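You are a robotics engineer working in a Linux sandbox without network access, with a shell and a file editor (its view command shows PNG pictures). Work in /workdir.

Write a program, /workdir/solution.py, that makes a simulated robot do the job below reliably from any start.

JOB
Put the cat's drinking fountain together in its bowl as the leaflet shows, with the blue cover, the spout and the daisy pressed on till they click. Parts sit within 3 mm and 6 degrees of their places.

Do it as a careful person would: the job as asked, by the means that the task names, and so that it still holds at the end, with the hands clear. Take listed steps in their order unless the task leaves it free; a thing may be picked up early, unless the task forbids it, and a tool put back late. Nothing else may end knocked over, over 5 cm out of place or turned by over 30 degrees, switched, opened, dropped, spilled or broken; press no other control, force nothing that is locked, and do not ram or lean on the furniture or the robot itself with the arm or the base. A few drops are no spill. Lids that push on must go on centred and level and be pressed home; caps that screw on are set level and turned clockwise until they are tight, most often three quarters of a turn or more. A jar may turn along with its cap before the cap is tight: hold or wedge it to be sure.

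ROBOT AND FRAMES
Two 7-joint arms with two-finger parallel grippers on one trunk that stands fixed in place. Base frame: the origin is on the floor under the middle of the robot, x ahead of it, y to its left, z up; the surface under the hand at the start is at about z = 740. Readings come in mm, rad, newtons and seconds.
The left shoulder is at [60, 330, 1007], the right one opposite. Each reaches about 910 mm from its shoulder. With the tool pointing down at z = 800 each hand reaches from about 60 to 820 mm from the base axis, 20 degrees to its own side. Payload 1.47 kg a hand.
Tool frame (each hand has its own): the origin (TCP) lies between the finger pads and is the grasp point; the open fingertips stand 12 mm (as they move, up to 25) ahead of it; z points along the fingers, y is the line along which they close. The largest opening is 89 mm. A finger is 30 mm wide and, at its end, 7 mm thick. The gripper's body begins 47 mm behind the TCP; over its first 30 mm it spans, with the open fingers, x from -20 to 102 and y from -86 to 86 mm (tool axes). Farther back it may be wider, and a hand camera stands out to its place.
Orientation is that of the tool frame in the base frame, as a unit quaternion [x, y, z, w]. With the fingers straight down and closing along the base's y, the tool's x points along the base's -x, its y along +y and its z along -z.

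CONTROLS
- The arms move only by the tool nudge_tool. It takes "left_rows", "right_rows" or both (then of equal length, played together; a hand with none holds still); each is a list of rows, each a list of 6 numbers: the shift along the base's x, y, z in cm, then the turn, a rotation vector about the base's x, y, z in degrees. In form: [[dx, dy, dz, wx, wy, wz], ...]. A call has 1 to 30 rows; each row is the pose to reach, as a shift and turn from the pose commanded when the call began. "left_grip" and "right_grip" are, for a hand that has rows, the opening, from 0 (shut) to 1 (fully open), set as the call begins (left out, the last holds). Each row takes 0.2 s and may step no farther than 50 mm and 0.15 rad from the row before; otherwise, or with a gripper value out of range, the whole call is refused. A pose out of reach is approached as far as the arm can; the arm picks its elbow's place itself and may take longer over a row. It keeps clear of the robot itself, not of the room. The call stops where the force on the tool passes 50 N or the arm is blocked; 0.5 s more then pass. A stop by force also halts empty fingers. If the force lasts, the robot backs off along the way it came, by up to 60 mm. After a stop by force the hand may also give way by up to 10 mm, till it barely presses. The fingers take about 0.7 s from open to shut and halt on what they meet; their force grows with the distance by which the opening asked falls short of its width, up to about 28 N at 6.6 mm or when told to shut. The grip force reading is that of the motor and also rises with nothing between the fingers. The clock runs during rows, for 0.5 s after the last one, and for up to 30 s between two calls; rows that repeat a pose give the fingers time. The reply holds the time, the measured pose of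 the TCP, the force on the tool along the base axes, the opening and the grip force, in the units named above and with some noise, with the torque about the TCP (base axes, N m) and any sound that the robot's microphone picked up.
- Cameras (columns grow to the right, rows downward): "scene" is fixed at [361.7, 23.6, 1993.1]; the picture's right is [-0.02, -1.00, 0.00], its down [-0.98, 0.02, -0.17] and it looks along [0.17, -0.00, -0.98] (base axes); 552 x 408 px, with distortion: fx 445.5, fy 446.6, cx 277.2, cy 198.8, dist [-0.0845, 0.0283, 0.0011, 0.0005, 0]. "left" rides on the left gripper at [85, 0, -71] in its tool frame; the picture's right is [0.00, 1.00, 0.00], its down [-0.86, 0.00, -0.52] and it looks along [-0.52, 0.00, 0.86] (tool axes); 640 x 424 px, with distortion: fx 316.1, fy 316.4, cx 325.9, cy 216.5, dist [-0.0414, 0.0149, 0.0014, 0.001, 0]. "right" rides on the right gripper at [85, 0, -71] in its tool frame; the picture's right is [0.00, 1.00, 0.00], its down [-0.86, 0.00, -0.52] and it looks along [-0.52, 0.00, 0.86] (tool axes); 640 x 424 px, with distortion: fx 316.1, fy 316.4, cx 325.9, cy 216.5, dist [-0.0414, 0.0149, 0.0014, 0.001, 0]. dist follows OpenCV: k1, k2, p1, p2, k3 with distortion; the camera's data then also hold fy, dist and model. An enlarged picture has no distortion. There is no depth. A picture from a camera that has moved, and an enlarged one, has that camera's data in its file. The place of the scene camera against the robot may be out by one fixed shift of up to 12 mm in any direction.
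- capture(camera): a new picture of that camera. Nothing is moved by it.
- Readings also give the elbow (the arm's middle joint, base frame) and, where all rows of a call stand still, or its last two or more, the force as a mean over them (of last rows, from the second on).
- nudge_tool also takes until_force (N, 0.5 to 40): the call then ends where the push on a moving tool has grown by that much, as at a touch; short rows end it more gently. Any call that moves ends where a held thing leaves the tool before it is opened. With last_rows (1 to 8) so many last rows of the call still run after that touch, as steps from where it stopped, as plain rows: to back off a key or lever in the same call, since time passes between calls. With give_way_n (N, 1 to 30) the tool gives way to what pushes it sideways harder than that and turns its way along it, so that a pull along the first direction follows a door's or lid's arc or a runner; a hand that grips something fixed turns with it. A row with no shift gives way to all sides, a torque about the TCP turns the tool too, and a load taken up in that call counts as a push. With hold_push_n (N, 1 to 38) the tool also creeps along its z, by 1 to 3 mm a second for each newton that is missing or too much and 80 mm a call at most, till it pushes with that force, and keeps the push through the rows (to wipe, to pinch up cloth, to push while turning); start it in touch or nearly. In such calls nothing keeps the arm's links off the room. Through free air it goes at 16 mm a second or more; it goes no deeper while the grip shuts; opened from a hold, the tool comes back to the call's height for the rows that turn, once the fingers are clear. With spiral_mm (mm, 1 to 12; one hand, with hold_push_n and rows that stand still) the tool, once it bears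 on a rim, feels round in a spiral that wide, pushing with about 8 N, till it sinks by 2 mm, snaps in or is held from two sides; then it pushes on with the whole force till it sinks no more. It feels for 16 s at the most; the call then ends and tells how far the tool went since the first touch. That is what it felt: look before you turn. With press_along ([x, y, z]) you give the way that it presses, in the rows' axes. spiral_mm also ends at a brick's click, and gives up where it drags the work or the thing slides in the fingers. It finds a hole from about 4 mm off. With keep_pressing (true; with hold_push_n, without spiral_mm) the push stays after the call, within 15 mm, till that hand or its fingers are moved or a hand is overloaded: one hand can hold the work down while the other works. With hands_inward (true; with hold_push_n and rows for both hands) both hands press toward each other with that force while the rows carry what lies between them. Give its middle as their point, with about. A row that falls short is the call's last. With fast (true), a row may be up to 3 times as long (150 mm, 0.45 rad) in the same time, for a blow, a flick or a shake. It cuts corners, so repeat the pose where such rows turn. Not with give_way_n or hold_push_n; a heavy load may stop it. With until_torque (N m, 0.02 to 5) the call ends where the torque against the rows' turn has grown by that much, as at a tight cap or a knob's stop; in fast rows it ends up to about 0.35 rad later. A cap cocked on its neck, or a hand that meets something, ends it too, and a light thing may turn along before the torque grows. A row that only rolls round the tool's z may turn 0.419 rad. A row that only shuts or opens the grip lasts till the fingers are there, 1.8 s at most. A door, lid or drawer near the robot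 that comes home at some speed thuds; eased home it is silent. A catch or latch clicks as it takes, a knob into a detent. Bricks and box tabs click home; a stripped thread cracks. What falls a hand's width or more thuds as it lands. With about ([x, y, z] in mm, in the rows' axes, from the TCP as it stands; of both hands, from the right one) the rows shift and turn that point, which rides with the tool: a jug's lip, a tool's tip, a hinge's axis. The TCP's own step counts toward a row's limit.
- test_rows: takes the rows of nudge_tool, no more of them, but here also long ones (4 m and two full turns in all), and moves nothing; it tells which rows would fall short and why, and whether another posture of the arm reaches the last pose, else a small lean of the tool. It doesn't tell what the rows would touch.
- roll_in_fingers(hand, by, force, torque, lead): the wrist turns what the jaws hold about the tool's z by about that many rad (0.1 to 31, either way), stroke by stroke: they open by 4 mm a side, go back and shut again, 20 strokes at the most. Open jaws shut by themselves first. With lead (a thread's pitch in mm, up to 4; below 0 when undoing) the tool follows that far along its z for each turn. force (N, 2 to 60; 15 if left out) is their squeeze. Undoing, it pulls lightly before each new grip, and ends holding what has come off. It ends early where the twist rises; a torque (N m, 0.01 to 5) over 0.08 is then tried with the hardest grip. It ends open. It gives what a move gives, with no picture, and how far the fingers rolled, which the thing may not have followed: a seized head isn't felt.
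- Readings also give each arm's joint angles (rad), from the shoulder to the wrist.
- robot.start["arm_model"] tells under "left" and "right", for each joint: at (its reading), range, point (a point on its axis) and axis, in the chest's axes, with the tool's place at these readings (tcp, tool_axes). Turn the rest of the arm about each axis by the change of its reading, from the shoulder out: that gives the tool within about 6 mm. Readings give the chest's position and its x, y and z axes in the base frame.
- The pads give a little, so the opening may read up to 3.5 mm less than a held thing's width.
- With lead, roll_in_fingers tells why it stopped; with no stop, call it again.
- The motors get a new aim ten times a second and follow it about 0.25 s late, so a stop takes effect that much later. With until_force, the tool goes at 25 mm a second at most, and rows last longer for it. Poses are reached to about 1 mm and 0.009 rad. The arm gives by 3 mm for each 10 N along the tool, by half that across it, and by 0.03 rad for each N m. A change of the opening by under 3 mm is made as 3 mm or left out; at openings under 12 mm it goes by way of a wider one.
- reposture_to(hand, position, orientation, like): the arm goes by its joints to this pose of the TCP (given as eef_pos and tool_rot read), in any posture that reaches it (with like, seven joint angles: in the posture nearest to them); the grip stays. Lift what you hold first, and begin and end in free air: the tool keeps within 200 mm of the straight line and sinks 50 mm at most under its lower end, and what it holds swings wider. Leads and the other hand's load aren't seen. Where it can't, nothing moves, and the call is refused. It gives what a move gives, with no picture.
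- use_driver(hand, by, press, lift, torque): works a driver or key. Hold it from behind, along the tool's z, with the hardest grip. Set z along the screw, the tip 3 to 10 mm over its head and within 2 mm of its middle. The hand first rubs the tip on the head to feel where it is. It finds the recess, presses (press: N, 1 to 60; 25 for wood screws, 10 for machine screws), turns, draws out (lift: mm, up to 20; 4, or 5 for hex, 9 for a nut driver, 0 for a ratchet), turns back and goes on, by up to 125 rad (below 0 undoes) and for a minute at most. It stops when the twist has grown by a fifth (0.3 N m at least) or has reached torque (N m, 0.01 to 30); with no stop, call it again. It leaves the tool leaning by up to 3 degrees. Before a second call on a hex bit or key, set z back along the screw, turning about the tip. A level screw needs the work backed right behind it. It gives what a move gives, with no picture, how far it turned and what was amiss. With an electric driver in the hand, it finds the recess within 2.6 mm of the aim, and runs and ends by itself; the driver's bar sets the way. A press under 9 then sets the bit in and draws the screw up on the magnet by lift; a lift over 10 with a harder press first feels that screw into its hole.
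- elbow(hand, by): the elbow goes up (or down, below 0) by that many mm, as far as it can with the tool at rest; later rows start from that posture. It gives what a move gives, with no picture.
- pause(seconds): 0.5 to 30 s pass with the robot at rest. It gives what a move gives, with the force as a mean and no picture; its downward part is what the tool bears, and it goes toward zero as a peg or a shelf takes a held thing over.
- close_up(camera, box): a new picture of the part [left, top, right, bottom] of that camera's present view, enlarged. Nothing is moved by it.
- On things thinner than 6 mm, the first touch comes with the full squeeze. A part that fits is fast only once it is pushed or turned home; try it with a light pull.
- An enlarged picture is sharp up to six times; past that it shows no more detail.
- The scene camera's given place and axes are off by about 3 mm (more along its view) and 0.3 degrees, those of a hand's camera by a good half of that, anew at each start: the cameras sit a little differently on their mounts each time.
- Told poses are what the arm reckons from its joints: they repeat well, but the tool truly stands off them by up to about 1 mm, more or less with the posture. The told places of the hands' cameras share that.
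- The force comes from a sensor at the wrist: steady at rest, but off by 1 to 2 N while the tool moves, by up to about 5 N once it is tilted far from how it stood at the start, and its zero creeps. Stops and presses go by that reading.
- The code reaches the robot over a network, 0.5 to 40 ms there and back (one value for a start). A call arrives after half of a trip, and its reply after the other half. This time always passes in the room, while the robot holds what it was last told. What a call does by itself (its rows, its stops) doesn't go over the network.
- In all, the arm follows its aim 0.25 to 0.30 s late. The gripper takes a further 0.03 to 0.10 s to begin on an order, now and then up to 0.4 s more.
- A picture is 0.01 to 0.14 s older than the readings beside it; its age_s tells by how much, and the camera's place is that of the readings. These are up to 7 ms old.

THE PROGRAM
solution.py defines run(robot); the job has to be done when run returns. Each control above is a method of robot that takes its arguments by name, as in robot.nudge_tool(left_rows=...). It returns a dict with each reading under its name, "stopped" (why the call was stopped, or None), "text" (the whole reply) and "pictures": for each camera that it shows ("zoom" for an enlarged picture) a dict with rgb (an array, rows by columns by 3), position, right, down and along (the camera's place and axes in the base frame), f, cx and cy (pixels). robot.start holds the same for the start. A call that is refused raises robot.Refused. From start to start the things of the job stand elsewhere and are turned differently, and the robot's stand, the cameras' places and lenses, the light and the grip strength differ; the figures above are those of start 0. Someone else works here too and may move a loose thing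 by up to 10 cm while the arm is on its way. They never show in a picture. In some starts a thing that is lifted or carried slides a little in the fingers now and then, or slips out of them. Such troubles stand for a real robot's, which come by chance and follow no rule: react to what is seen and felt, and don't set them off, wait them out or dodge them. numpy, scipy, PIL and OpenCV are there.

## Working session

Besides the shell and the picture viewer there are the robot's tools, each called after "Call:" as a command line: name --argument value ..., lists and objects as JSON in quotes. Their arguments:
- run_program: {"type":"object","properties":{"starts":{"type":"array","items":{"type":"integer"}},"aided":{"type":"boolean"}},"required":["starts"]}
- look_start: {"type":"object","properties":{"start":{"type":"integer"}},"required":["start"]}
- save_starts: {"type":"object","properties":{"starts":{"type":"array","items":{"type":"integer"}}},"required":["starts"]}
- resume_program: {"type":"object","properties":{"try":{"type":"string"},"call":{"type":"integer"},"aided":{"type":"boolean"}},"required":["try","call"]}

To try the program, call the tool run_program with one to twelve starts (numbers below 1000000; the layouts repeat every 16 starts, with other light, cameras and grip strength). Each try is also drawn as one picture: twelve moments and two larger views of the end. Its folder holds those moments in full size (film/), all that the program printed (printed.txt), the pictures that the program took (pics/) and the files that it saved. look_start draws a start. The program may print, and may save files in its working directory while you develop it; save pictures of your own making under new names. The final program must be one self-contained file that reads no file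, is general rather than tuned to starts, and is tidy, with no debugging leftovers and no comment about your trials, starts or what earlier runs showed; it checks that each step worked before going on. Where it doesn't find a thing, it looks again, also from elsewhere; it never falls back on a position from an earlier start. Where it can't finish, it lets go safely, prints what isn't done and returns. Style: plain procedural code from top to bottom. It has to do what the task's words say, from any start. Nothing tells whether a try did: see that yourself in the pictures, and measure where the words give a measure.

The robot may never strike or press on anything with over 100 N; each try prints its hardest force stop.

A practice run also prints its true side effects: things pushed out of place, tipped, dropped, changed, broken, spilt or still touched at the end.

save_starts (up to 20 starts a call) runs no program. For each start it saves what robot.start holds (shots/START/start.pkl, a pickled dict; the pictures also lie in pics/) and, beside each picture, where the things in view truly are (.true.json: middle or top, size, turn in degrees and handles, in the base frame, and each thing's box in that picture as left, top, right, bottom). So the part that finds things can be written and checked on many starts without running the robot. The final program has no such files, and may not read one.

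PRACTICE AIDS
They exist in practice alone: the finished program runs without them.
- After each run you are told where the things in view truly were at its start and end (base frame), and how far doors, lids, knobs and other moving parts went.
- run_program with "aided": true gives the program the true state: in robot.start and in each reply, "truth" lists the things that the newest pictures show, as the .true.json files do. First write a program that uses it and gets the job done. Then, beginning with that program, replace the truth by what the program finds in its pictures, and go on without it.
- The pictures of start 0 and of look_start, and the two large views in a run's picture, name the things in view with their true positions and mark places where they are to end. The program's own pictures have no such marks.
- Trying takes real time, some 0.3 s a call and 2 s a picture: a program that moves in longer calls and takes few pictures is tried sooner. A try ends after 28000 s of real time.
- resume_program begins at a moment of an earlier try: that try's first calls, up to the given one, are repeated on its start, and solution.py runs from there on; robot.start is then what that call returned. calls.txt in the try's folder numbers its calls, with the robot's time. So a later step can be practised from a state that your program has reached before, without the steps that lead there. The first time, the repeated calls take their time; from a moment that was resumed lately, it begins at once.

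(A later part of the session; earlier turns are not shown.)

View /tmp/m.png

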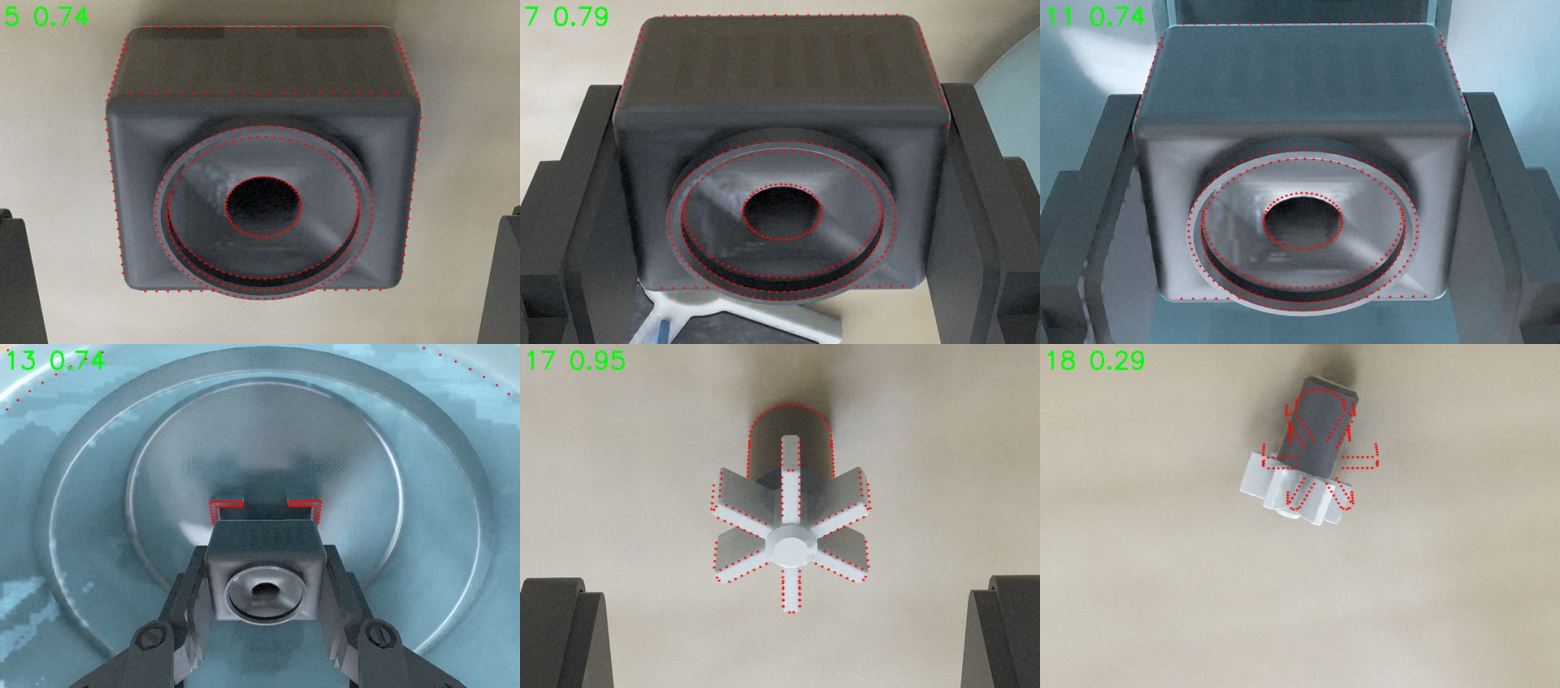

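Call:
run_program --starts '[1,5,12]' --aided true

```text
start 1: the program ran to its end; ended at 1485 s after 940 calls; force stops 0; side effects: none; picture: runs/019_start1/film.png
truly, at the start (base frame, mm): cordless pump motor middle [435.0, -12.0, 756.0], turned -124.0 degrees; pump rotor middle [570.0, 207.0, 753.0], turned -173.0 degrees; foam ring middle [465.0, -128.0, 749.0], turned 32.0 degrees; filter tray middle [732.0, 308.0, 753.0], turned -95.0 degrees; carbon filter middle [368.0, 253.0, 752.0], turned -97.0 degrees; carbon filter middle [506.0, -360.0, 752.0], turned 146.0 degrees; drinking dish middle [752.0, -349.0, 748.0], turned 91.0 degrees; rotor cover middle [814.0, -72.0, 753.0], turned -102.0 degrees; riser spout middle [751.0, -51.0, 779.0], turned -56.0 degrees; plastic daisy middle [707.0, 162.0, 754.0], turned -147.0 degrees; fountain bowl middle [630.0, 0.0, 785.0], turned -90.0 degrees
truly, at the end (base frame, mm): cordless pump motor middle [630.0, -1.0, 764.0], turned -90.0 degrees; pump rotor middle [629.0, 0.0, 775.0], turned 151.0 degrees; foam ring middle [630.0, -1.0, 787.0], turned 15.0 degrees; filter tray middle [628.0, 0.0, 813.0], turned -90.0 degrees; carbon filter middle [629.0, 42.0, 815.0], turned 90.0 degrees; drinking dish middle [630.0, -1.0, 838.0], turned 121.0 degrees; riser spout middle [630.0, -1.0, 832.0], turned -8.0 degrees; plastic daisy middle [414.0, 4.0, 754.0], turned -168.0 degrees
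Trying again: the spout doesn't go into its place.
Trying again: the spout doesn't go into its place.
Trying again: the first filter is no longer where it was.
Trying again: the daisy doesn't go into its place.
Trying again: the daisy doesn't go into its place.
Trying again: the daisy doesn't go into its place.
Trying again: the daisy doesn't go into its place.
Trying again: the daisy slipped out of the fingers.
Not done: daisy

start 5: the program ran to its end; ended at 1252 s after 775 calls; force stops 0; side effects: none; picture: runs/019_start5/film.png
truly, at the start (base frame, mm): cordless pump motor middle [609.0, 270.0, 756.0], turned -58.0 degrees; pump rotor middle [777.0, 176.0, 753.0], turned -129.0 degrees; foam ring middle [462.0, 102.0, 749.0], turned 110.0 degrees; filter tray middle [749.0, 473.0, 753.0], turned 1.0 degrees; carbon filter middle [407.0, 215.0, 752.0], turned -84.0 degrees; carbon filter middle [572.0, -231.0, 752.0], turned 22.0 degrees; drinking dish middle [788.0, -247.0, 748.0], turned 17.0 degrees; rotor cover middle [565.0, 456.0, 753.0], turned -37.0 degrees; riser spout middle [556.0, -38.0, 779.0], turned -101.0 degrees; plastic daisy middle [431.0, -55.0, 754.0], turned 44.0 degrees; fountain bowl middle [630.0, 100.0, 785.0], turned -90.0 degrees
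truly, at the end (base frame, mm): cordless pump motor middle [628.0, 98.0, 764.0], turned -90.0 degrees; pump rotor middle [627.0, 98.0, 775.0], turned -147.0 degrees; foam ring middle [628.0, 97.0, 787.0], turned 156.0 degrees; filter tray middle [629.0, 97.0, 813.0], turned -89.0 degrees; carbon filter middle [629.0, 56.0, 815.0], turned -89.0 degrees; carbon filter middle [628.0, 138.0, 815.0], turned 91.0 degrees; drinking dish middle [628.0, 99.0, 838.0], turned 48.0 degrees; rotor cover middle [628.0, 98.0, 792.0], turned -66.0 degrees; riser spout middle [628.0, 98.0, 832.0], turned -86.0 degrees; plastic daisy middle [415.0, 93.0, 754.0], turned 60.0 degrees
Trying again: the second filter doesn't go into its place.
Trying again: the daisy doesn't sit in the fingers as it should.
Trying again: the daisy doesn't go into its place.
Trying again: the daisy slipped out of the fingers.
Trying again: the daisy doesn't sit in the fingers as it should.
Trying again: the daisy doesn't go into its place.
Not done: daisy

start 12: the program ran to its end; ended at 1285 s after 809 calls; force stops 0; side effects: none; picture: runs/019_start12/film.png
truly, at the start (base frame, mm): cordless pump motor middle [802.0, 95.0, 756.0], turned 84.0 degrees; pump rotor middle [406.0, 117.0, 753.0], turned -43.0 degrees; foam ring middle [545.0, -129.0, 749.0], turned 116.0 degrees; filter tray middle [688.0, 436.0, 753.0], turned -25.0 degrees; carbon filter middle [375.0, 343.0, 752.0], turned 50.0 degrees; carbon filter middle [391.0, -138.0, 752.0], turned 64.0 degrees; drinking dish middle [761.0, -279.0, 748.0], turned 138.0 degrees; rotor cover middle [791.0, 271.0, 753.0], turned 145.0 degrees; riser spout middle [653.0, -63.0, 779.0], turned -67.0 degrees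; plastic daisy middle [464.0, 1.0, 754.0], turned 144.0 degrees; fountain bowl middle [630.0, 100.0, 785.0], turned -90.0 degrees
truly, at the end (base frame, mm): cordless pump motor middle [630.0, 100.0, 764.0], turned 90.0 degrees; pump rotor middle [630.0, 100.0, 775.0], turned -39.0 degrees; foam ring middle [630.0, 99.0, 787.0], turned 146.0 degrees; filter tray middle [630.0, 101.0, 813.0], turned -90.0 degrees; carbon filter middle [630.0, 59.0, 815.0], turned -91.0 degrees; drinking dish middle [630.0, 99.0, 838.0], turned 168.0 degrees; rotor cover middle [630.0, 100.0, 792.0], turned 116.0 degrees; riser spout middle [630.0, 100.0, 832.0], turned -51.0 degrees; plastic daisy middle [447.0, 3.0, 754.0], turned 135.0 degrees
Trying again: the daisy doesn't go into its place.
Trying again: the daisy doesn't go into its place.
Trying again: the daisy doesn't go into its place.
Trying again: the daisy doesn't go into its place.
Trying again: the daisy doesn't go into its place.
Not done: daisy
```

```bash
cd /workdir; sed -i 's/"stopped in row[^"]*//' /dev/null; sed -n '/PART rotor/,/PART daisy/p' runs/019_start12/log.txt | sed -e 's/stopped in row.*heard/heard/' -e 's/ \[.stopped in row.*//' -e 's/stopped in row \([0-9]*\) ([a-z]* hand): the force on the tool changed/touch \1/' -e 's/  */ /g' | cut -c1-170
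```

```text
 89 PART rotor real 83
 89 plan 0.4s rotor left final grip 0 [406. 118.3 782.3] beta -11 tilt 0 far 330 -> [629.9 101.2 804.4] beta 113 tilt 0 far 540
 92 measure rotor #16 q 0.98 n 186 [405.6 117.1 740. ] yaw 17.5 lean 0.0 moved [-0.4 -1.2 -0. ] | true d [-0.4 0.1] z 740.0 yaw -43.0 tilt 0
 92 plan 0.4s rotor left final grip 0 [405.5 117.1 782.3] beta -11 tilt 0 far 331 -> [629.9 101.2 804.4] beta 113 tilt 0 far 540
 101 measure rotor #17 q 0.98 n 192 [405.8 117.2 740. ] yaw 17.4 lean 0.0 moved [0.2 0.1 0. ] | true d [-0.2 0.2] z 740.0 yaw -43.0 tilt 0
 110 took rotor gap 18.5 in hand [ 0.1 -0. 43.3]
 115 held #18 q 0.84 n 153 #19 q 0.82 n 153 moved [ 0.4 0.3 -0.1] [-0.4 0.8 0.6] gap 18.5 | true d [0.1 0. ] z 848.0 yaw -43.0 tilt 1
 118 held #20 q 0.93 n 153 #21 q 0.97 n 153 moved [ 0.1 -0.2 -0. ] [ 0.3 0. -0.1] gap 18.5 | true d [0.1 0.2] z 848.0 yaw -29.0 tilt 1
 118 measure motor #22 q 0.87 n 391 [629.8 100.8 748.1] yaw -89.1 lean 0.0 moved [-0.1 -0.4 -0. ] | true d [-0.2 -0.2] z 748.0 yaw 91.0 tilt 0
 131 held #23 q 0.96 n 153 #24 q 0.99 n 153 moved [0. 0.1 0. ] [-0.3 -0. -0.1] gap 18.5 | true d [0.1 0.2] z 789.0 yaw -29.0 tilt 1
 131 measure motor #25 q 0.90 n 250 [630.1 100.9 748.1] yaw -88.6 lean 0.0 moved [0.3 0.1 0. ] | true d [ 0.1 -0.1] z 748.0 yaw 91.0 tilt 0
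 138 reply [630.6, 101.0, 806.5] F [-0.3, 0.1, 0.4] gap 18.5 touch 28
 144 lowered to 1.2 off [0.6 0.2] F [-0.3 0.1 0.4]
 150 measure rotor #26 q 0.94 n 143 [630.2 101.4 761.8] yaw 30.8 lean 0.2 moved [ 0.1 0.5 -0.3] | true d [-0.8 0.4] z 762.0 yaw -29.0 tilt 0
 150 measure motor #27 q 0.85 n 356 [630.2 100.8 748.1] yaw -89.2 lean 0.0 moved [ 0.1 -0.1 0. ] | true d [ 0.2 -0.2] z 748.0 yaw 91.0 tilt 0
 150 PART cover real 131
 150 plan 1.5s cover left final grip 0 [789.1 271.2 770.6] beta 5 tilt 12 far 606 -> [634.3 99.7 808.7] beta -173 tilt 12 far 598
 155 measure cover #28 q 0.87 n 275 [790.9 271.6 740. ] yaw 0.0 lean 0.0 moved [-2.5 0.4 -0. ] | true d [-0.1 0.6] z 740.0 yaw 145.0 tilt 0
 155 plan 1.4s cover left final grip 0 [786.6 271.6 770.5] beta 5 tilt 12 far 603 -> [634.3 99.7 808.7] beta -173 tilt 12 far 598
 165 measure cover #29 q 0.88 n 299 [791. 271.9 740.1] yaw 0.0 lean 0.0 moved [0.1 0.3 0.1] | true d [-0. 0.9] z 740.0 yaw 145.0 tilt 0
 174 took cover gap 30.1 in hand [-2.1 -0. 31. ]
 179 held #30 q 0.87 n 256 #31 q 0.87 n 256 moved [ 0.7 0. -0.1] [-0.1 0. -0. ] gap 30.1 | true d [ 0.6 -0. ] z 847.0 yaw 145.0 tilt 0
 183 held #32 q 0.89 n 255 #33 q 0.89 n 255 moved [ 0.2 -0. -0.2] [ 0. -0.1 0. ] gap 30.1 | true d [ 0.2 -0.3] z 848.0 yaw 115.0 tilt 0
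 183 measure motor #34 q 0.93 n 287 [630. 100.9 748.2] yaw -89.5 lean 0.1 moved [-0.2 0.1 0.1] | true d [ 0. -0.1] z 748.0 yaw 91.0 tilt 0
 188 held #35 q 0.90 n 256 #36 q 0.90 n 255 moved [ 0.1 0. -0.1] [-0. -0.1 -0. ] gap 30.1 | true d [ 1.1 -0.2] z 796.0 yaw 115.0 tilt 0
 188 measure motor #37 q 0.89 n 180 [629.9 101.1 748.2] yaw -89.1 lean 0.1 moved [-0.1 0.2 0. ] | true d [-0.1 0.1] z 748.0 yaw 91.0 tilt 0
 195 reply [625.3, 104.0, 810.0] F [0.2, 0.3, -0.4] gap 30.1 touch 19
 200 lowered to 1.7 off [-0. 0.3] F [ 0.2 0.3 -0.4]
 206 measure cover #38 q 0.86 n 264 [628.7 102.2 779.2] yaw -29.4 lean 0.3 moved [-1.2 1.1 1. ] | true d [-0.2 1.2] z 779.0 yaw 116.0 tilt 0
 206 measure motor #39 q 0.92 n 201 [629.2 101.6 748.1] yaw -89.8 lean 0.1 moved [-0.7 0.5 -0.1] | true d [0.2 0.6] z 748.0 yaw 90.0 tilt 0
 208 press cover [628.8 102.2 818.4] beta -0 tilt 0 far 540
 208 reply [629.5, 102.1, 824.4] F [0.2, 0.3, 0.0] gap 14.0 None []
 211 reply [628.3, 102.0, 824.3] F [-0.2, 0.1, 0.3] gap 14.0 None []
 213 reply [628.7, 102.4, 824.3] F [0.1, 0.4, 0.1] gap 14.0 None []
 214 reply [628.6, 102.4, 824.3] F [-0.1, 0.4, 0.2] gap 14.0 None []
 215 reply [628.6, 101.7, 819.6] F [-0.3, 0.2, 1.0] gap 14.0 touch 11
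 218 reply [628.4, 102.0, 819.4] F [-0.8, 0.5, 3.4] gap 14.0 None []
 219 reply [628.6, 102.0, 819.3] F [-1.4, 0.1, 7.2] gap 14.0 None []
 220 reply [628.3, 102.4, 819.3] F [0.7, 0.1, 8.7] gap 14.0 None []
 222 reply [628.4, 101.9, 818.2] F [0.1, -0.6, 11.1] gap 14.0 None ['heard: snap']
 223 reply [628.7, 101.8, 823.0] F [-0.1, 0.0, 0.0] gap 14.0 None []
 225 reply [628.6, 102.2, 847.7] F [-0.2, 0.3, -0.3] gap 14.0 None []
 227 pressed True
 227 PART foam ring real 193
 227 plan 0.9s foam ring left final grip 0 [ 544.8 -128.7 766.6] beta 13 tilt 0 far 591 -> [629. 101.9 804.7] beta 172 tilt 0 far 539
 232 measure foam ring #40 q 0.89 n 307 [ 545.6 -129.1 739.7] yaw 0.0 lean 0.0 moved [ 0.8 -0.4 -0.3] | true d [ 0.6 -0.1] z 740.0 yaw 116.0 tilt 0
 232 plan 0.9s foam ring left final grip 0 [ 545.6 -129. 766.2] beta 13 tilt 0 far 592 -> [629. 101.9 804.7] beta 172 tilt 0 far 539
 242 measure foam ring #41 q 0.87 n 303 [ 545.5 -129. 740. ] yaw 0.0 lean 0.0 moved [-0.1 0.1 0.4] | true d [0.5 0. ] z 740.0 yaw 116.0 tilt 0
 251 took foam ring gap 54.2 in hand [ 0.2 0. 27.5]
 256 held #42 q 0.98 n 190 #43 q 0.98 n 190 moved [ 0.8 0. -0.2] [0. 0.2 0. ] gap 53.9 | true d [0.6 0.4] z 848.0 yaw 116.0 tilt 0
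 260 held #44 q 0.97 n 190 #45 q 0.97 n 190 moved [ 0.2 0. -0.2] [-0. 0.2 -0. ] gap 53.9 | true d [ 0.7 -0.5] z 847.0 yaw 146.0 tilt 0
 260 measure motor #46 q 0.91 n 149 [629.1 101.7 748. ] yaw -89.9 lean 0.1 moved [-0.1 0.1 -0.2] | true d [0.1 0.7] z 748.0 yaw 90.0 tilt 0
 272 held #47 q 0.99 n 189 #48 q 0.99 n 189 moved [ 0.1 -0. -0.1] [0. 0. 0.] gap 53.9 | true d [1. 0.5] z 801.0 yaw 146.0 tilt 0
 272 measure motor #49 q 0.77 n 77 [628.8 101.7 747.9] yaw -90.0 lean 0.1 moved [-0.2 -0. -0.1] | true d [-0.1 0.7] z 748.0 yaw 90.0 tilt 0
 279 reply [627.5, 102.1, 804.5] F [0.1, 0.0, 0.6] gap 58.1 touch 26
 285 lowered to -0.5 off [0.1 0.1] F [0.1 0. 0.6]
 291 measure foam ring #50 q 0.85 n 263 [628.1 102.6 778.2] yaw 29.7 lean 0.3 moved [-0.5 0.7 0.3] | true d [0.1 0.7] z 778.0 yaw 146.0 tilt 0
 291 measure cover #51 q 0.95 n 233 [628.7 101.9 778.1] yaw -29.5 lean 0.1 moved [ 0.2 -0.4 0.2] | true d [-0.3 0.9] z 778.0 yaw 115.0 tilt 0
 291 PART spout real 249
 291 plan 1.0s spout left final grip 0 [651.4 -62.3 812.2] beta 4 tilt 6 far 610 -> [629.9 100.7 865.3] beta 157 tilt 6 far 573
 294 measure spout #52 q 0.82 n 251 [652.4 -62.2 740.1] yaw -0.0 lean 0.1 moved [-0.5 0.9 0.1] | true d [-0.6 0.9] z 740.0 yaw -67.0 tilt 0
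 294 plan 0.9s spout left final grip 0 [651. -61.2 812.3] beta 4 tilt 6 far 609 -> [629.9 100.7 865.3] beta 157 tilt 6 far 573
 302 measure spout #53 q 0.88 n 251 [652.7 -62.3 740. ] yaw -0.0 lean 0.1 moved [ 0.3 -0.1 -0.1] | true d [-0.3 0.8] z 740.0 yaw -67.0 tilt 0
 312 took spout gap 15.7 in hand [-5.6 0. 71.9]
 317 held #54 q 0.96 n 179 #55 q 0.95 n 179 moved [ 0.7 0.5 -0.1] [-0.5 0.2 -0.1] gap 15.7 | true d [0.4 0.4] z 849.0 yaw -67.0 tilt 1
 320 held #56 q 0.97 n 179 #57 q 0.97 n 178 moved [ 0.2 0. -0.1] [0. 0.1 0. ] gap 15.7 | true d [ 0.9 -0.2] z 850.0 yaw -52.0 tilt 0
 320 measure cover #58 q 0.92 n 243 [628.8 101.7 778.2] yaw -29.5 lean 0.1 moved [ 0.1 -0.2 0.1] | true d [-0.2 0.7] z 778.0 yaw 115.0 tilt 0
 331 held #59 q 0.97 n 179 #60 q 0.97 n 177 moved [-0. -0.2 -0.1] [ 0.2 -0.1 0. ] gap 15.7 | true d [ 0.7 -0.2] z 813.0 yaw -52.0 tilt 0
 331 measure cover #61 q 0.84 n 77 [629. 101.6 778.3] yaw -29.5 lean 0.1 moved [ 0.2 -0.1 0.2] | true d [0. 0.6] z 778.0 yaw 115.0 tilt 0
 337 reply [627.4, 101.7, 866.4] F [0.2, 0.2, 0.6] gap 15.7 touch 22
 342 lowered to 1.4 off [ 0.5 -0.1] F [0.2 0.2 0.6]
 348 measure spout #62 q 0.76 n 220 [628.9 101.8 794.4] yaw 14.7 lean 0.4 moved [-0.1 0.2 1. ] | true d [-0.3 0.9] z 794.0 yaw -51.0 tilt 0
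 348 measure cover #63 q 0.72 n 76 [627.7 101.9 778.3] yaw -29.5 lean 0.1 moved [-1.3 0.3 -0. ] | true d [-1.3 0.9] z 778.0 yaw 115.0 tilt 0
 351 press spout [628.7 101.9 895.9] beta -0 tilt 0 far 554
 351 reply [628.8, 101.5, 901.3] F [-0.1, 0.2, 0.3] gap 0.0 None []
 354 reply [628.7, 101.7, 902.5] F [-0.1, 0.3, 0.1] gap 0.0 None []
 355 reply [628.6, 102.9, 901.5] F [-0.1, 0.1, -0.3] gap 0.0 None []
 356 reply [628.8, 101.7, 902.5] F [-0.1, 0.3, -0.1] gap 0.0 None []
 357 reply [629.1, 101.7, 896.9] F [0.1, 0.2, 0.4] gap 0.0 touch 12
 360 reply [627.9, 101.6, 896.9] F [0.3, 0.0, 3.2] gap 0.0 None []
 361 reply [628.0, 102.3, 896.8] F [0.1, -0.2, 6.3] gap 0.0 None []
 363 reply [628.2, 101.3, 896.6] F [0.3, 0.2, 9.0] gap 0.0 None []
 364 reply [629.3, 102.2, 896.5] F [0.0, -0.1, 12.5] gap 0.0 None []
 366 reply [628.0, 101.9, 896.6] F [0.2, 0.1, 14.6] gap 0.0 None []
 367 reply [627.9, 102.1, 895.7] F [0.6, -0.6, 16.0] gap 0.0 None ['heard: snap']
 368 reply [627.9, 101.3, 900.2] F [0.0, -0.3, 0.2] gap 0.0 None []
 370 reply [628.4, 101.3, 924.7] F [-0.3, -0.4, -0.4] gap 0.0 None []
 372 pressed True
 372 PART tray real 320
 372 plan 0.9s tray left final grip 0 [676.1 406.7 770.8] beta 57 tilt 0 far 545 -> [661.6 101.2 831.1] beta -159 tilt 0 far 572
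 378 measure tray #64 q 0.95 n 821 [687.3 436.4 739.9] yaw -25.2 lean 0.1 moved [-3. -0.1 -0.1] | true d [-0.7 0.4] z 740.0 yaw -25.0 tilt 0
 378 plan 0.9s tray left final grip 0 [673.3 406.5 770.6] beta 58 tilt 0 far 542 -> [661.6 101.2 831.1] beta -159 tilt 0 far 572
 390 measure tray #65 q 0.97 n 695 [687. 436.7 740. ] yaw -25.2 lean 0.1 moved [-0.3 0.3 0.1] | true d [-1. 0.7] z 740.0 yaw -25.0 tilt 0
 399 took tray gap 2.8 in hand [32.5 -0. 30.5]
 405 held #66 q 0.95 n 547 #67 q 0.95 n 547 moved [ 0.2 -0.1 0. ] [-0.1 0.1 -0.1] gap 2.8 | true d [0.2 1. ] z 888.0 yaw -25.0 tilt 0
 410 held #68 q 0.97 n 547 #69 q 0.97 n 547 moved [-0. 0. -0.] [0. 0. 0.] gap 2.8 | true d [1.1 0.2] z 915.0 yaw -90.0 tilt 0
 410 measure spout #70 q 0.00 n 0 None moved 
 421 held #71 q 0.98 n 547 #72 q 0.98 n 547 moved [-0. 0. 0.] [-0. -0. -0.] gap 2.8 | true d [ 0.9 -0.1] z 879.0 yaw -90.0 tilt 0
 421 measure spout #73 q 0.56 n 27 [627.8 101.8 793.3] yaw 14.7 lean 0.0 moved [-0.9 -0.1 -0. ] | true d [-1.2 0.8] z 793.0 yaw -51.0 tilt 0
 432 held #74 q 0.98 n 547 #75 q 0.98 n 547 moved [0. 0. 0.] [ 0. -0. -0.] gap 2.8 | true d [0.3 0.5] z 863.0 yaw -90.0 tilt 0
 432 measure spout #76 q 0.91 n 66 [629. 102. 793.3] yaw 14.7 lean 0.0 moved [ 1.2 0.2 -0. ] | true d [-0. 1.] z 793.0 yaw -51.0 tilt 0
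 446 reply [596.4, 100.9, 850.5] F [1.1, -0.1, -1.0] gap 2.8 touch 16
 449 lowered to 19.6 off [ 0.2 -0.6] F [ 1.1 -0.1 -1. ]
 460 lowered to -0.1 off [ 0.8 -0.3] F [-0.9 0.9 2.9]
 467 measure tray #77 q 0.92 n 718 [630.2 101.6 799.9] yaw -90.4 lean 0.2 moved [ 1.3 0.2 -0.4] | true d [0.1 0.7] z 800.0 yaw -90.0 tilt 0
 467 measure bowl #78 q 0.93 n 277 [629.9 100.7 739.8] yaw 90.0 lean 0.2 moved [ 1.2 -0.2 -0.5] | true d [0. 0.8] z 740.0 yaw -90.0 tilt 0
 467 PART first filter real 401
 467 plan 0.1s first filter left final grip 1 [376.1 344.9 777.4] beta 47 tilt 0 far 241 -> [629.9 59.6 840.2] beta -65 tilt 0 far 561
 471 measure first filter #79 q 0.93 n 395 [347.1 311.5 740. ] yaw 49.6 lean 0.0 moved [-1.7 -1.5 -0. ] | true d [-0.6 0.6] z 740.0 yaw 50.0 tilt 0
 471 plan 0.1s first filter left final grip 1 [374.3 343.5 777.4] beta 47 tilt 0 far 239 -> [629.9 59.6 840.2] beta -65 tilt 0 far 561
 483 measure first filter #80 q 0.91 n 345 [347. 311.8 740.6] yaw 49.7 lean 0.0 moved [-0.1 0.3 0.6] | true d [-0.7 0.9] z 740.0 yaw 50.0 tilt 0
 492 took first filter gap 4.9 in hand [-42.3 0. 36.9]
 498 held #81 q 0.84 n 248 #82 q 0.84 n 248 moved [ 0.2 0. -0.3] [ 0. -0.3 0. ] gap 4.9 | true d [0.4 0.1] z 887.0 yaw 50.0 tilt 0
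 506 held #83 q 0.84 n 248 #84 q 0.84 n 248 moved [0. 0. 0.] [ 0.1 0. -0.1] gap 4.9 | true d [ 0.7 -0.3] z 887.0 yaw -90.0 tilt 0
 506 measure tray #85 q 0.98 n 134 [630. 101.4 799.7] yaw -90.4 lean 0.0 moved [-0.1 -0.3 -0.1] | true d [0. 0.4] z 800.0 yaw -90.0 tilt 0
 517 held #86 q 0.95 n 249 #87 q 0.95 n 249 moved [ 0.1 -0. 0.1] [0. 0.1 0. ] gap 4.9 | true d [-0.2 -0.5] z 832.0 yaw -90.0 tilt 1
 517 measure tray #88 q 0.94 n 128 [630. 101.1 799.8] yaw -90.4 lean 0.1 moved [-0.1 -0.2 0.1] | true d [-0. 0.1] z 800.0 yaw -90.0 tilt 0
 531 reply [629.6, 59.6, 841.2] F [0.1, 0.5, 0.7] gap 4.9 touch 4 
 532 lowered to 1.2 off [ 0.3 -0.1] F [0.1 0.5 0.7]
 540 measure first filter #89 q 0.93 n 270 [630.2 102. 803.3] yaw -90.9 lean 0.5 moved [0.2 0.9 0.5] | true d [-0.5 0.7] z 803.0 yaw -91.0 tilt 0
 540 measure tray #90 q 0.93 n 650 [630.1 101.4 799.8] yaw -90.4 lean 0.0 moved [ 0.1 0.3 -0. ] | true d [0.1 0.4] z 800.0 yaw -90.0 tilt 0
 540 PART second filter real 462
 540 plan 0.1s second filter left final grip 0 [ 389.6 -137. 777.4] beta -61 tilt 0 far 496 -> [630.4 143.4 840.2] beta -72 tilt 0 far 530
 544 measure second filter #91 q 0.94 n 378 [ 372.4 -175.8 740. ] yaw 64.5 lean 0.0 moved [ 1.2 -1.1 -0. ] | true d [-0.4 0.2] z 740.0 yaw 64.0 tilt 0
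 544 plan 0.1s second filter left final grip 0 [ 390.5 -137.9 777.3] beta -61 tilt 0 far 497 -> [630.4 143.4 840.2] beta -72 tilt 0 far 530
 556 measure second filter #92 q 0.96 n 337 [ 372.6 -176.2 740.7] yaw 64.4 lean 0.1 moved [ 0.2 -0.4 0.7] | true d [-0.2 -0.2] z 740.0 yaw 64.0 tilt 0
 565 took second filter gap 4.9 in hand [42.2 0. 38.1]
 571 held #93 q 0.95 n 253 #94 q 0.96 n 253 moved [ 0.4 0.2 -0.4] [ 0. -0.2 0.3] gap 4.9 | true d [-0.3 -0.3] z 888.0 yaw 64.0 tilt 0
 576 held #95 q 0.92 n 253 #96 q 0.92 n 253 moved [ 0.1 -0. 0. ] [-0. -0.2 -0. ] gap 4.9 | true d [-0.6 -0.9] z 888.0 yaw 90.0 tilt 0
 576 measure tray #97 q 0.96 n 515 [629.9 101.2 799.9] yaw -90.4 lean 0.0 moved [-0.2 -0.2 0.1] | true d [-0.1 0.2] z 800.0 yaw -90.0 tilt 0
 588 held #98 q 0.97 n 233 #99 q 0.97 n 233 moved [ 0. -0.2 -0.1] [-0.2 0.1 -0.1] gap 4.9 | true d [-0.3 -0.4] z 832.0 yaw 90.0 tilt 0
 588 measure tray #100 q 0.96 n 433 [629.8 101.1 800.1] yaw -90.4 lean 0.0 moved [-0.1 -0.1 0.2] | true d [-0.2 0.1] z 800.0 yaw -90.0 tilt 0
 602 reply [630.6, 143.6, 841.5] F [-0.3, 0.2, 0.2] gap 4.9 touch 4 
 604 lowered to 0.7 off [ 0.3 -0.2] F [-0.3 0.2 0.2]
 611 measure second filter #101 q 0.97 n 303 [629.6 101.6 803.1] yaw 89.3 lean 0.3 moved [-0.2 0.5 0. ] | true d [-0.8 0.8] z 803.0 yaw 89.0 tilt 0
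 611 measure tray #102 q 0.97 n 548 [630. 101.1 799.8] yaw -90.4 lean 0.1 moved [ 0.2 0. -0.3] | true d [0. 0.1] z 800.0 yaw -90.0 tilt 0
 611 PART dish real 520
 611 plan 8.6s dish right final grip 0 [ 733.9 -376.9 769.4] beta -11 tilt 22 far 588 -> [529.3 101.3 859.1] beta -133 tilt 22 far 503
 630 measure dish #103 q 0.86 n 511 [ 762.7 -279. 740.3] yaw -0.0 lean 0.0 moved [2.7 0.7 0.3] | true d [1.7 0. ] z 740.0 yaw 138.0 tilt 0
 630 plan 7.8s dish right final grip 1 [ 712.4 -191.9 769.7] beta 18 tilt 22 far 569 -> [629.9 0.7 859.1] beta 150 tilt 22 far 547
 651 measure dish #104 q 0.79 n 405 [ 762.2 -278.1 740.3] yaw -0.0 lean 0.0 moved [-0.6 0.9 -0. ] | true d [1.2 0.9] z 740.0 yaw 138.0 tilt 0
 661 took dish gap 4.5 in hand [-0.1 82.3 65. ]
 666 held #105 q 0.86 n 340 #106 q 0.85 n 343 moved [ 0.1 -0.9 0.5] [0.2 0.2 0. ] gap 4.5 | true d [0.7 0.6] z 891.0 yaw 138.0 tilt 0
 672 held #107 q 0.67 n 340 #108 q 0.66 n 342 moved [ 0.1 -0.2 0.4] [0.2 0.2 0. ] gap 4.5 | true d [-0.1 0.8] z 914.0 yaw 168.0 tilt 0
 672 measure spout #109 q 0.00 n 0 None moved 
 683 held #110 q 0.69 n 344 #111 q 0.68 n 342 moved [-0.1 -0.2 0.3] [ 0.3 -0.1 0. ] gap 4.5 | true d [0.3 0.9] z 877.0 yaw 168.0 tilt 1
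 683 measure spout #112 q 0.00 n 0 None moved 
 690 held #113 q 0.65 n 329 #114 q 0.64 n 329 moved [ 0.1 -0.2 0.2] [0.2 0.1 0. ] gap 4.5 | true d [0.9 0.5] z 863.0 yaw 168.0 tilt 0
 690 measure spout #115 q 0.85 n 87 [630.5 100.2 792.9] yaw 15.0 lean 0.2 moved [ 0.6 -1.1 0.2] | true d [ 1.5 -0.7] z 793.0 yaw -51.0 tilt 0
 704 reply [544.0, 150.5, 860.5] F [0.1, -0.7, 0.6] gap 4.5 touch 7
 706 lowered to 1.0 off [ 0.1 -0.5] F [ 0.1 -0.7 0.6]
 723 measure dish #116 q 0.85 n 439 [629.6 99.3 830.1] yaw 30.0 lean 0.1 moved [-0.9 -0.9 0.2] | true d [-0.4 0.3] z 830.0 yaw 168.0 tilt 0
 723 measure spout #117 q 0.89 n 171 [628.7 100. 792.9] yaw 15.0 lean 0.1 moved [-1.8 -0.3 0. ] | true d [-0.4 0. ] z 793.0 yaw -51.0 tilt 1
 723 PART daisy real 635sed: couldn't edit /dev/null: not a regular file
```

```bash
cd /workdir; cat > dev/lg.sh <<'E'
# usage: lg.sh run from [to]
f=$(ls -d /workdir/runs/$1 | head -1)/log.txt
sed -n "/$2/,/${3:-ZZZZ}/p" $f | sed -e 's/stopped in row.*heard/heard/' -e 's/ \[.stopped in row.*//' -e 's/stopped in row \([0-9]*\) ([a-z]* hand): the force on the tool changed/touch \1/' -e 's/  */ /g' -e 's/\[ /[/g' -e 's/\. / /g' -e 's/None \[\]//' | cut -c1-165
E
sh dev/lg.sh 019_start12 "PART daisy" | head -42; echo; sh dev/lg.sh 019_start1 "PART spout" "PART tray" | grep -v reply | head -34
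```

```text
 723 PART daisy real 635
 723 plan 0.2s daisy left final grip 0 [463.4 1.9 787.6] beta 3 tilt 0 far 445 -> [628.7 100 908.5] beta 172 tilt 0 far 558
 726 measure daisy #118 q 0.90 n 276 [463.8 0.7 740 ] yaw -36.2 lean 0.0 moved [0.4 -1.2 -0 ] | true d [-0.2 -0.3] z 740.0 yaw 144.0 tilt 0
 726 plan 0.2s daisy left final grip 0 [463.8 0.7 787.6] beta 3 tilt 0 far 446 -> [628.7 100 908.5] beta 172 tilt 0 far 558
 736 measure daisy #119 q 0.96 n 217 [463.6 0.9 740 ] yaw -36.2 lean 0.0 moved [-0.2 0.2 0 ] | true d [-0.4 -0.1] z 740.0 yaw 144.0 tilt 0
 745 took daisy gap 18.5 in hand [-0.1 -0 47.5]
 751 held #120 q 0.59 n 151 #121 q 0.91 n 151 moved [-1.9 0.1 2.3] [-0.4 -1.8 1.6] gap 18.5 | true d [-1.5 1.6] z 888.0 yaw 142.0 tilt 0
 756 held #122 q 0.84 n 151 #123 q 0.67 n 155 moved [-0.1 0.1 0.1] [-0.2 -0 0.1] gap 18.5 | true d [-1.3 1.4] z 918.0 yaw 150.0 tilt 2
 756 measure spout #124 q 0.86 n 168 [628.9 99.8 793 ] yaw 15.0 lean 0.1 moved [0.3 -0.2 0 ] | true d [-0.1 -0.2] z 793.0 yaw -51.0 tilt 1
 767 held #125 q 0.49 n 163 #126 q 0.68 n 163 moved [7.5 0 -6.9] [0 2.5 -0 ] gap 19.9 | true d [4.1 -2.6] z 881.0 yaw 150.0 tilt 2
 767 measure spout #127 q 0.00 n 14 None moved 
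 772 reply [625.3, 102.0, 919.0] F [0.0, 0.4, 0.1] gap 19.9 touch 8 
 774 lowered to 14.9 off [0.5 0.3] F [0 0.4 0.1]
 779 reply [626.3, 101.3, 919.1] F [0.6, 0.4, 0.3] gap 19.9 touch 7 
 781 lowered to 15.0 off [0.4 -0.2] F [0.6 0.4 0.3]
 786 reply [623.7, 102.2, 919.0] F [1.0, 0.1, 0.3] gap 19.9 touch 8 
 788 lowered to 14.9 off [-0.1 -0 ] F [1 0.1 0.3]
 792 reply [625.2, 100.5, 918.6] F [-0.2, 0.1, 0.4] gap 19.9 touch 7 
 794 lowered to 14.6 off [1.3 -0.6] F [-0.2 0.1 0.4]
 799 reply [624.8, 102.7, 918.9] F [0.1, 0.1, 0.4] gap 19.9 touch 5 
 801 lowered to 14.8 off [-0.6 -0.2] F [0.1 0.1 0.4]
 805 reply [627.1, 100.1, 918.6] F [-0.1, -0.1, 0.4] gap 19.9 touch 8 
 807 lowered to 14.5 off [0.2 -0.5] F [-0.1 -0.1 0.4]
 812 reply [623.2, 102.7, 918.9] F [-0.1, 0.1, 0.3] gap 19.9 touch 6 
 814 lowered to 14.9 off [0.8 -0.3] F [-0.1 0.1 0.3]
 815 PRINT Trying again: the daisy doesn't go into its place.
 830 reply [446.8, 2.6, 787.7] F [-0.2, 0.4, -0.1] gap 19.9 touch 12
 833 lowered to 4.6 off [0.2 -0.5] F [-0.2 0.4 -0.1]
 836 PART daisy real 737
 836 plan 0.2s daisy left final grip 0 [450 -0 787.6] beta -5 tilt 0 far 436 -> [628.9 99.8 908.6] beta 172 tilt 0 far 558
 840 measure daisy #128 q 0.90 n 273 [446.4 3.2 740 ] yaw -45.6 lean 0.0 moved [-3.6 3.2 0 ] | true d [0.4 0.2] z 740.0 yaw 134.0 tilt 0
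 840 plan 0.2s daisy left final grip 0 [446.4 3.2 787.6] beta -5 tilt 0 far 431 -> [628.9 99.8 908.6] beta 172 tilt 0 far 558
 850 measure daisy #129 q 0.96 n 226 [446.2 3.5 740 ] yaw -45.6 lean 0.0 moved [-0.1 0.3 0 ] | true d [0.2 0.5] z 740.0 yaw 134.0 tilt 0
 859 took daisy gap 18.9 in hand [0.2 -0 47.5]
 865 held #130 q 0.36 n 154 #131 q 0.89 n 152 moved [-3.5 0 3.6] [0 -2.7 -0.1] gap 18.5 | true d [-1.8 2.7] z 888.0 yaw 134.0 tilt 0
 870 held #132 q 0.84 n 152 #133 q 0.70 n 156 moved [-0 -0 0.] [0 0.1 0 ] gap 18.5 | true d [-2.2 1.6] z 918.0 yaw 150.0 tilt 3
 870 measure spout #134 q 0.86 n 177 [629 100.8 792.9] yaw 15.0 lean 0.1 moved [0.1 1.1 -0.1] | true d [-0 0.9] z 793.0 yaw -51.0 tilt 0
 881 held #135 q 0.45 n 164 #136 q 0.75 n 163 moved [6.9 0.1 -6.4] [-0.1 2.1 0 ] gap 19.9 | true d [3.5 -1.4] z 881.0 yaw 150.0 tilt 3
 881 measure spout #137 q 0.00 n 12 None moved 
 888 reply [625.8, 102.2, 918.5] F [0.0, 0.0, 0.1] gap 19.9 touch 7 
 890 lowered to 12.8 off [-0.1 -0.5] F [0 0 0.1]
 894 reply [626.9, 102.0, 918.8] F [0.1, 0.1, 0.5] gap 19.9 touch 7 

 303 PART spout real 265
 303 plan 2.0s spout right final grip 0 [749.3 -50.5 811.9] beta -37 tilt 12 far 630 -> [634.7 0.6 865.8] beta 165 tilt 12 far 649
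 307 measure spout #52 q 0.82 n 239 [752.3 -51.4 740.3] yaw -0.0 lean 0.1 moved [-0.2 -0 0.3] | true d [1.3 -0.4] z 740.0 yaw -56.0 tilt 0
 307 plan 1.9s spout right final grip 0 [749 -50.5 812.2] beta -37 tilt 12 far 629 -> [634.7 0.6 865.8] beta 165 tilt 12 far 649
 316 measure spout #53 q 0.93 n 250 [752.5 -51.6 740.6] yaw -0.0 lean 0.1 moved [0.1 -0.1 0.3] | true d [1.4 -0.5] z 740.0 yaw -56.0 tilt 0
 325 took spout gap 16.0 in hand [-10.8 -0 70.9]
 330 held #54 q 0.93 n 181 #55 q 0.94 n 180 moved [-0.2 -0.6 -0.2] [0.6 0.2 0.2] gap 16.0 | true d [0.5 -0.4] z 847.0 yaw -56.0 tilt 0
 333 held #56 q 0.94 n 181 #57 q 0.94 n 181 moved [0.1 0.1 -0 ] [-0.1 -0 -0 ] gap 16.0 | true d [0.4 0.4] z 850.0 yaw -11.0 tilt 1
 333 measure cover #58 q 0.86 n 225 [631.4 0.1 778.8] yaw 29.8 lean 0.0 moved [0 0.3 -0 ] | true d [1.5 0.1] z 778.0 yaw -73.0 tilt 0
 344 held #59 q 0.96 n 182 #60 q 0.97 n 182 moved [0 0.2 -0.1] [-0.2 -0.1 -0.1] gap 16.0 | true d [1.2 0.1] z 814.0 yaw -10.0 tilt 0
 344 measure cover #61 q 0.70 n 87 [631.5 -0.2 779 ] yaw 29.8 lean 0.0 moved [0.1 -0.3 0.2] | true d [1.5 -0.2] z 778.0 yaw -73.0 tilt 0
 354 lowered to 9.6 off [-0.1 0.6] F [-0.1 -0.2 -0.1]
 360 lowered to 10.8 off [-0.5 0.1] F [-0.1 -0.1 0.4]
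 367 lowered to 9.6 off [0.1 0.9] F [0.2 0.2 0 ]
 373 lowered to 10.8 off [-0.4 0.5] F [-0.1 0 0.8]
 380 lowered to 9.8 off [0.3 0.2] F [-0.1 -0.3 0.3]
 386 lowered to 12.1 off [0.2 -0.3] F [-0.2 0 0.7]
 391 lowered to 10.8 off [0.8 0.7] F [0.2 0.4 0.9]
 392 PRINT Trying again: the spout doesn't go into its place.
 409 lowered to 0.7 off [-0.4 0 ] F [-0.2 0 0.5]
 413 PART spout real 355
 413 plan 0.9s spout right final grip 0 [480 -90 812.3] beta 0 tilt 0 far 411 -> [631.5 -0.2 866.3] beta 165 tilt 0 far 593
 417 measure spout #62 q 0.91 n 252 [479.9 -91 740.2] yaw 45.0 lean 0.0 moved [-0.1 -1 0.2] | true d [1.8 -0 ] z 740.0 yaw -10.0 tilt 0
 417 plan 0.9s spout right final grip 0 [479.8 -91.1 812.5] beta 0 tilt 0 far 410 -> [631.5 -0.2 866.3] beta 165 tilt 0 far 593
 424 measure spout #63 q 0.98 n 252 [479.9 -91.1 740.3] yaw 45.0 lean 0.1 moved [0 -0.1 0.2] | true d [1.8 -0.1] z 740.0 yaw -10.0 tilt 0
 433 took spout gap 16.0 in hand [-0.4 -0 71.6]
 438 held #64 q 0.99 n 183 #65 q 0.99 n 182 moved [0.3 -0.8 -0.3] [0.8 0.3 -0 ] gap 16.0 | true d [0.4 0.3] z 848.0 yaw -9.0 tilt 1
 441 held #66 q 0.97 n 182 #67 q 0.97 n 182 moved [0.2 0.2 -0.2] [-0.1 -0 -0 ] gap 16.0 | true d [0.6 0.4] z 851.0 yaw -9.0 tilt 1
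 441 measure cover #68 q 0.87 n 258 [631.2 -0.3 779 ] yaw 29.8 lean 0.0 moved [-0.3 -0.1 0 ] | true d [1.2 -0.3] z 778.0 yaw -72.0 tilt 0
 452 held #69 q 0.96 n 182 #70 q 0.97 n 182 moved [0 0.2 -0.1] [-0.2 -0.1 -0 ] gap 16.0 | true d [1.3 0.7] z 813.0 yaw -9.0 tilt 0
 452 measure cover #71 q 0.77 n 95 [631.2 -0.3 779.1] yaw 29.8 lean 0.0 moved [0.1 0 0 ] | true d [1.3 -0.3] z 778.0 yaw -72.0 tilt 0
 463 lowered to 9.5 off [-0.9 0.1] F [-0.2 0 0 ]
 469 lowered to 11.2 off [-0.1 -0.3] F [-0.4 0 0.4]
 476 lowered to 10.2 off [0.2 0.7] F [-0.1 0.3 0.5]
```

```bash
cd /workdir; sh dev/lg.sh 019_start1 "PART cover" "PART foam" | tail -22; sh dev/lg.sh 019_start1 "PART first" "took" | head; echo; sh dev/lg.sh 019_start5 "PART second" "PRINT" | head -28; grep -h lowered runs/019*/log.txt | awk '{printf "%s ",$4}'
```

```text
 199 measure motor #37 q 0.87 n 113 [631.6 0.3 748.4] yaw -89.8 lean 0.1 moved [0.1 -0.3 0.1] | true d [1.5 -0.7] z 748.0 yaw -90.0 tilt 0
 206 reply [632.0, 0.1, 813.1] F [-0.2, 0.0, 0.6] gap 29.2 stopped in row 20 (right hand): the force on the tool change
 210 lowered to 2.0 off [0.4 0.1] F [-0.2 0 0.6]
 218 measure cover #38 q 0.90 n 259 [631.7 0 779.4] yaw 29.8 lean 0.4 moved [0.2 -0.2 1 ] | true d [1.7 -0.9] z 779.0 yaw -72.0 tilt 0
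 218 measure motor #39 q 0.88 n 181 [631.9 0.7 748.4] yaw -89.8 lean 0.1 moved [0.4 0.4 0 ] | true d [1.9 -0.3] z 748.0 yaw -90.0 tilt 0
 220 press cover [631.8 0.1 818.7] beta 0 tilt 0 far 587
 220 reply [632.5, -0.6, 824.9] F [0.0, 0.3, 0.0] gap 13.7 
 222 reply [631.6, 0.1, 825.0] F [-0.1, 0.0, -0.3] gap 13.7 
 224 reply [631.6, 0.2, 823.9] F [-0.2, 0.2, 0.1] gap 13.7 
 225 reply [631.6, 0.2, 825.1] F [-0.1, -0.2, -0.2] gap 13.7 
 226 reply [632.0, 0.6, 819.9] F [-0.4, -0.2, 0.7] gap 13.7 stopped in row 11 (right hand): the force on the tool change
 229 reply [631.5, 0.2, 819.9] F [0.3, 0.8, 2.6] gap 13.7 
 230 reply [631.2, 0.1, 819.9] F [0.7, 0.6, 5.7] gap 13.7 
 231 reply [631.5, -0.0, 819.8] F [-0.7, 0.3, 8.4] gap 13.7 
 233 reply [631.5, 0.4, 819.7] F [-0.3, 0.0, 11.8] gap 13.7 
 234 reply [631.7, 0.1, 819.6] F [-0.4, 0.8, 14.0] gap 13.7 
 235 reply [631.4, -0.0, 819.5] F [0.3, 0.7, 16.0] gap 13.7 
 237 reply [631.3, 0.2, 818.4] F [-0.1, 0.4, 18.4] gap 13.7 None ['heard: snap']
 238 reply [631.5, 0.3, 823.0] F [0.0, -0.2, 0.2] gap 13.7 
 240 reply [631.6, 0.6, 847.7] F [0.2, -0.2, 0.0] gap 13.7 
 242 pressed True
 242 PART foam ring real 208
 716 PART first filter real 627
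 716 plan 0.1s first filter right final grip 0 [504 -359.8 777.4] beta -31 tilt 0 far 369 -> [628.3 -41.3 840.7] beta 63 tilt 0 far 567
 726 measure first filter #99 q 0.96 n 378 [541.8 -384.9 740.5] yaw 145.5 lean 0.0 moved [3.4 -1.1 0.5] | true d [1 -1.] z 740.0 yaw 146.0 tilt 0
 726 plan 0.1s first filter right final grip 0 [507.2 -361.1 777.9] beta -30 tilt 0 far 373 -> [628.3 -41.3 840.7] beta 63 tilt 0 far 567
 738 measure first filter #100 q 0.17 n 333 None moved 
 738 PRINT Trying again: the first filter is no longer where it was.
 738 PART first filter real 641
 744 survey 9s {'first filter': ([574.0, -329.0], 0), 'dish': ([749.0, -350.0], 0), 'second filter': ([375.0, 299.0], 0), 'daisy': ([708.0, 162.0], 0)} [array([869.,
 744 plan 0.1s first filter right final grip 0 [539.7 -305.2 777.4] beta -38 tilt 0 far 405 -> [628.3 -41.3 840.7] beta 63 tilt 0 far 567
 753 measure first filter #101 q 0.97 n 378 [577 -330.3 740.3] yaw 145.1 lean 0.0 moved [3 -0.8 0.3] | true d [1.4 -1.1] z 740.0 yaw 145.0 tilt 0

 581 PART second filter real 511
 581 plan 0.4s second filter right final grip 1 [575.5 -229.1 779.2] beta 11 tilt 18 far 378 -> [629.5 143.2 841.8] beta 51 tilt 18 far 622
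 591 measure second filter #91 q 0.97 n 346 [533.3 -246 740.1] yaw 21.9 lean 0.0 moved [-0.8 0.1 0.1] | true d [0.4 0.8] z 740.0 yaw 22.0 tilt 0
 591 plan 0.4s second filter right final grip 1 [574.8 -229.3 779.3] beta 11 tilt 18 far 378 -> [629.5 143.2 841.8] beta 51 tilt 18 far 622
 603 measure second filter #92 q 0.87 n 272 [533.3 -247 740.4] yaw 21.7 lean 0.0 moved [-0 -1 0.3] | true d [0.4 -0.4] z 740.0 yaw 22.0 tilt 0
 612 took second filter gap 4.8 in hand [-54.9 0 23.7]
 618 held #93 q 0.89 n 220 #94 q 0.87 n 220 moved [0 -0.1 -0.6] [-0 -0.3 0.2] gap 4.8 | true d [0.4 -1.1] z 888.0 yaw 22.0 tilt 0
 624 held #95 q 0.89 n 220 #96 q 0.91 n 220 moved [0.3 0 0.2] [-0.1 0.5 0 ] gap 4.8 | true d [0.3 -0.9] z 887.0 yaw 90.0 tilt 0
 624 measure tray #97 q 0.95 n 60 [629.4 99 799.5] yaw -89.6 lean 0.1 moved [-0.4 0.5 -0.1] | true d [0.4 0 ] z 800.0 yaw -90.0 tilt 0
 635 held #98 q 0.92 n 220 #99 q 0.92 n 220 moved [0.1 0 -0 ] [-0.1 0.1 -0 ] gap 4.8 | true d [1.3 -0.7] z 832.0 yaw 91.0 tilt 0
 635 measure tray #100 q 0.88 n 67 [629.2 95.6 799.2] yaw -89.7 lean 0.0 moved [-0.3 -3.4 -0.2] | true d [0.1 -3.4] z 800.0 yaw -90.0 tilt 0
 642 reply [629.2, 140.9, 856.7] F [-1.0, -1.4, 0.5] gap 4.8 stopped in row 19 (right hand): the force on the tool change
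 646 lowered to 15.7 off [0.5 0.4] F [-1 -1.4 0.5]
 651 reply [629.0, 142.0, 843.5] F [-0.9, -1.1, 0.4] gap 4.8 stopped in row 20 (right hand): the force on the tool change
 655 lowered to 2.4 off [-0 0.4] F [-0.9 -1.1 0.4]
 660 reply [629.4, 139.7, 843.4] F [-1.4, 1.1, 0.3] gap 4.8 touch 8
 662 lowered to 2.4 off [0.6 0.3] F [-1.4 1.1 0.3]
 666 reply [629.7, 140.9, 843.1] F [-0.6, -1.1, 0.3] gap 4.8 touch 7
 668 lowered to 1.7 off [-0.4 0.6] F [-0.6 -1.1 0.3]
 673 reply [627.6, 140.8, 843.4] F [-0.7, -1.1, 0.4] gap 4.8 touch 7
 675 lowered to 2.4 off [-0.3 0.3] F [-0.7 -1.1 0.4]
 679 reply [629.1, 143.1, 843.3] F [-0.8, -1.4, 0.4] gap 4.8 touch 8
 681 lowered to 2.1 off [0.5 0.4] F [-0.8 -1.4 0.4]
 686 reply [628.7, 139.2, 845.8] F [-0.8, -0.3, -1.0] gap 4.8 touch 5
 687 lowered to 4.6 off [0 1.1] F [-0.8 -0.3 -1 ]
 688 PRINT Trying again: the second filter doesn't go into its place.
 712 PART second filter real 663
 712 plan 0.1s second filter left final grip 0 [479.9 299.9 777.4] beta -131 tilt 0 far 345 -> [628.9 137.6 839.6] beta -71 tilt 0 far 531
-1.1 1.9 2.0 1.1 9.6 10.8 9.6 10.8 9.8 12.1 10.8 0.7 9.5 11.2 10.2 11.8 9.9 11.8 10.2 0.6 9.4 10.6 10.2 11.1 1.1 -0.8 1.1 1.3 0.1 14.0 13.9 13.8 13.9 14.0 13.7 13.7 4.1 15.9 16.0 15.7 15.8 15.7 15.6 15.5 5.6 16.2 15.9 15.6 15.5 15.7 15.7 15.6 5.7 16.1 15.9 16.0 16.1 15.7 15.8 15.8 5.8 -0.7 1.2 1.7 -0.5 1.4 19.6 -0.1 1.2 0.7 1.0 14.9 15.0 14.9 14.6 14.8 14.5 14.9 4.6 12.8 13.1 13.0 12.8 12.9 11.3 13.2 2.5 15.1 14.8 14.8 14.8 14.9 14.9 15.0 4.6 14.8 14.7 14.7 14.9 14.5 14.6 14.6 4.3 14.8 14.7 14.8 14.7 14.8 14.7 14.7 4.3 0.5 15.4 14.8 5.0 1.8 -0.3 1.5 23.0 11.9 6.1 3.8 0.1 1.1 15.7 2.4 2.4 1.7 2.4 2.1 4.6 1.1 1.3 0.3 4.2 16.3 16.1 16.1 16.3 16.1 16.2 16.0 5.2 0.7 16.1 16.1 16.0 16.0 16.1 15.8 16.1 5.4 
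```

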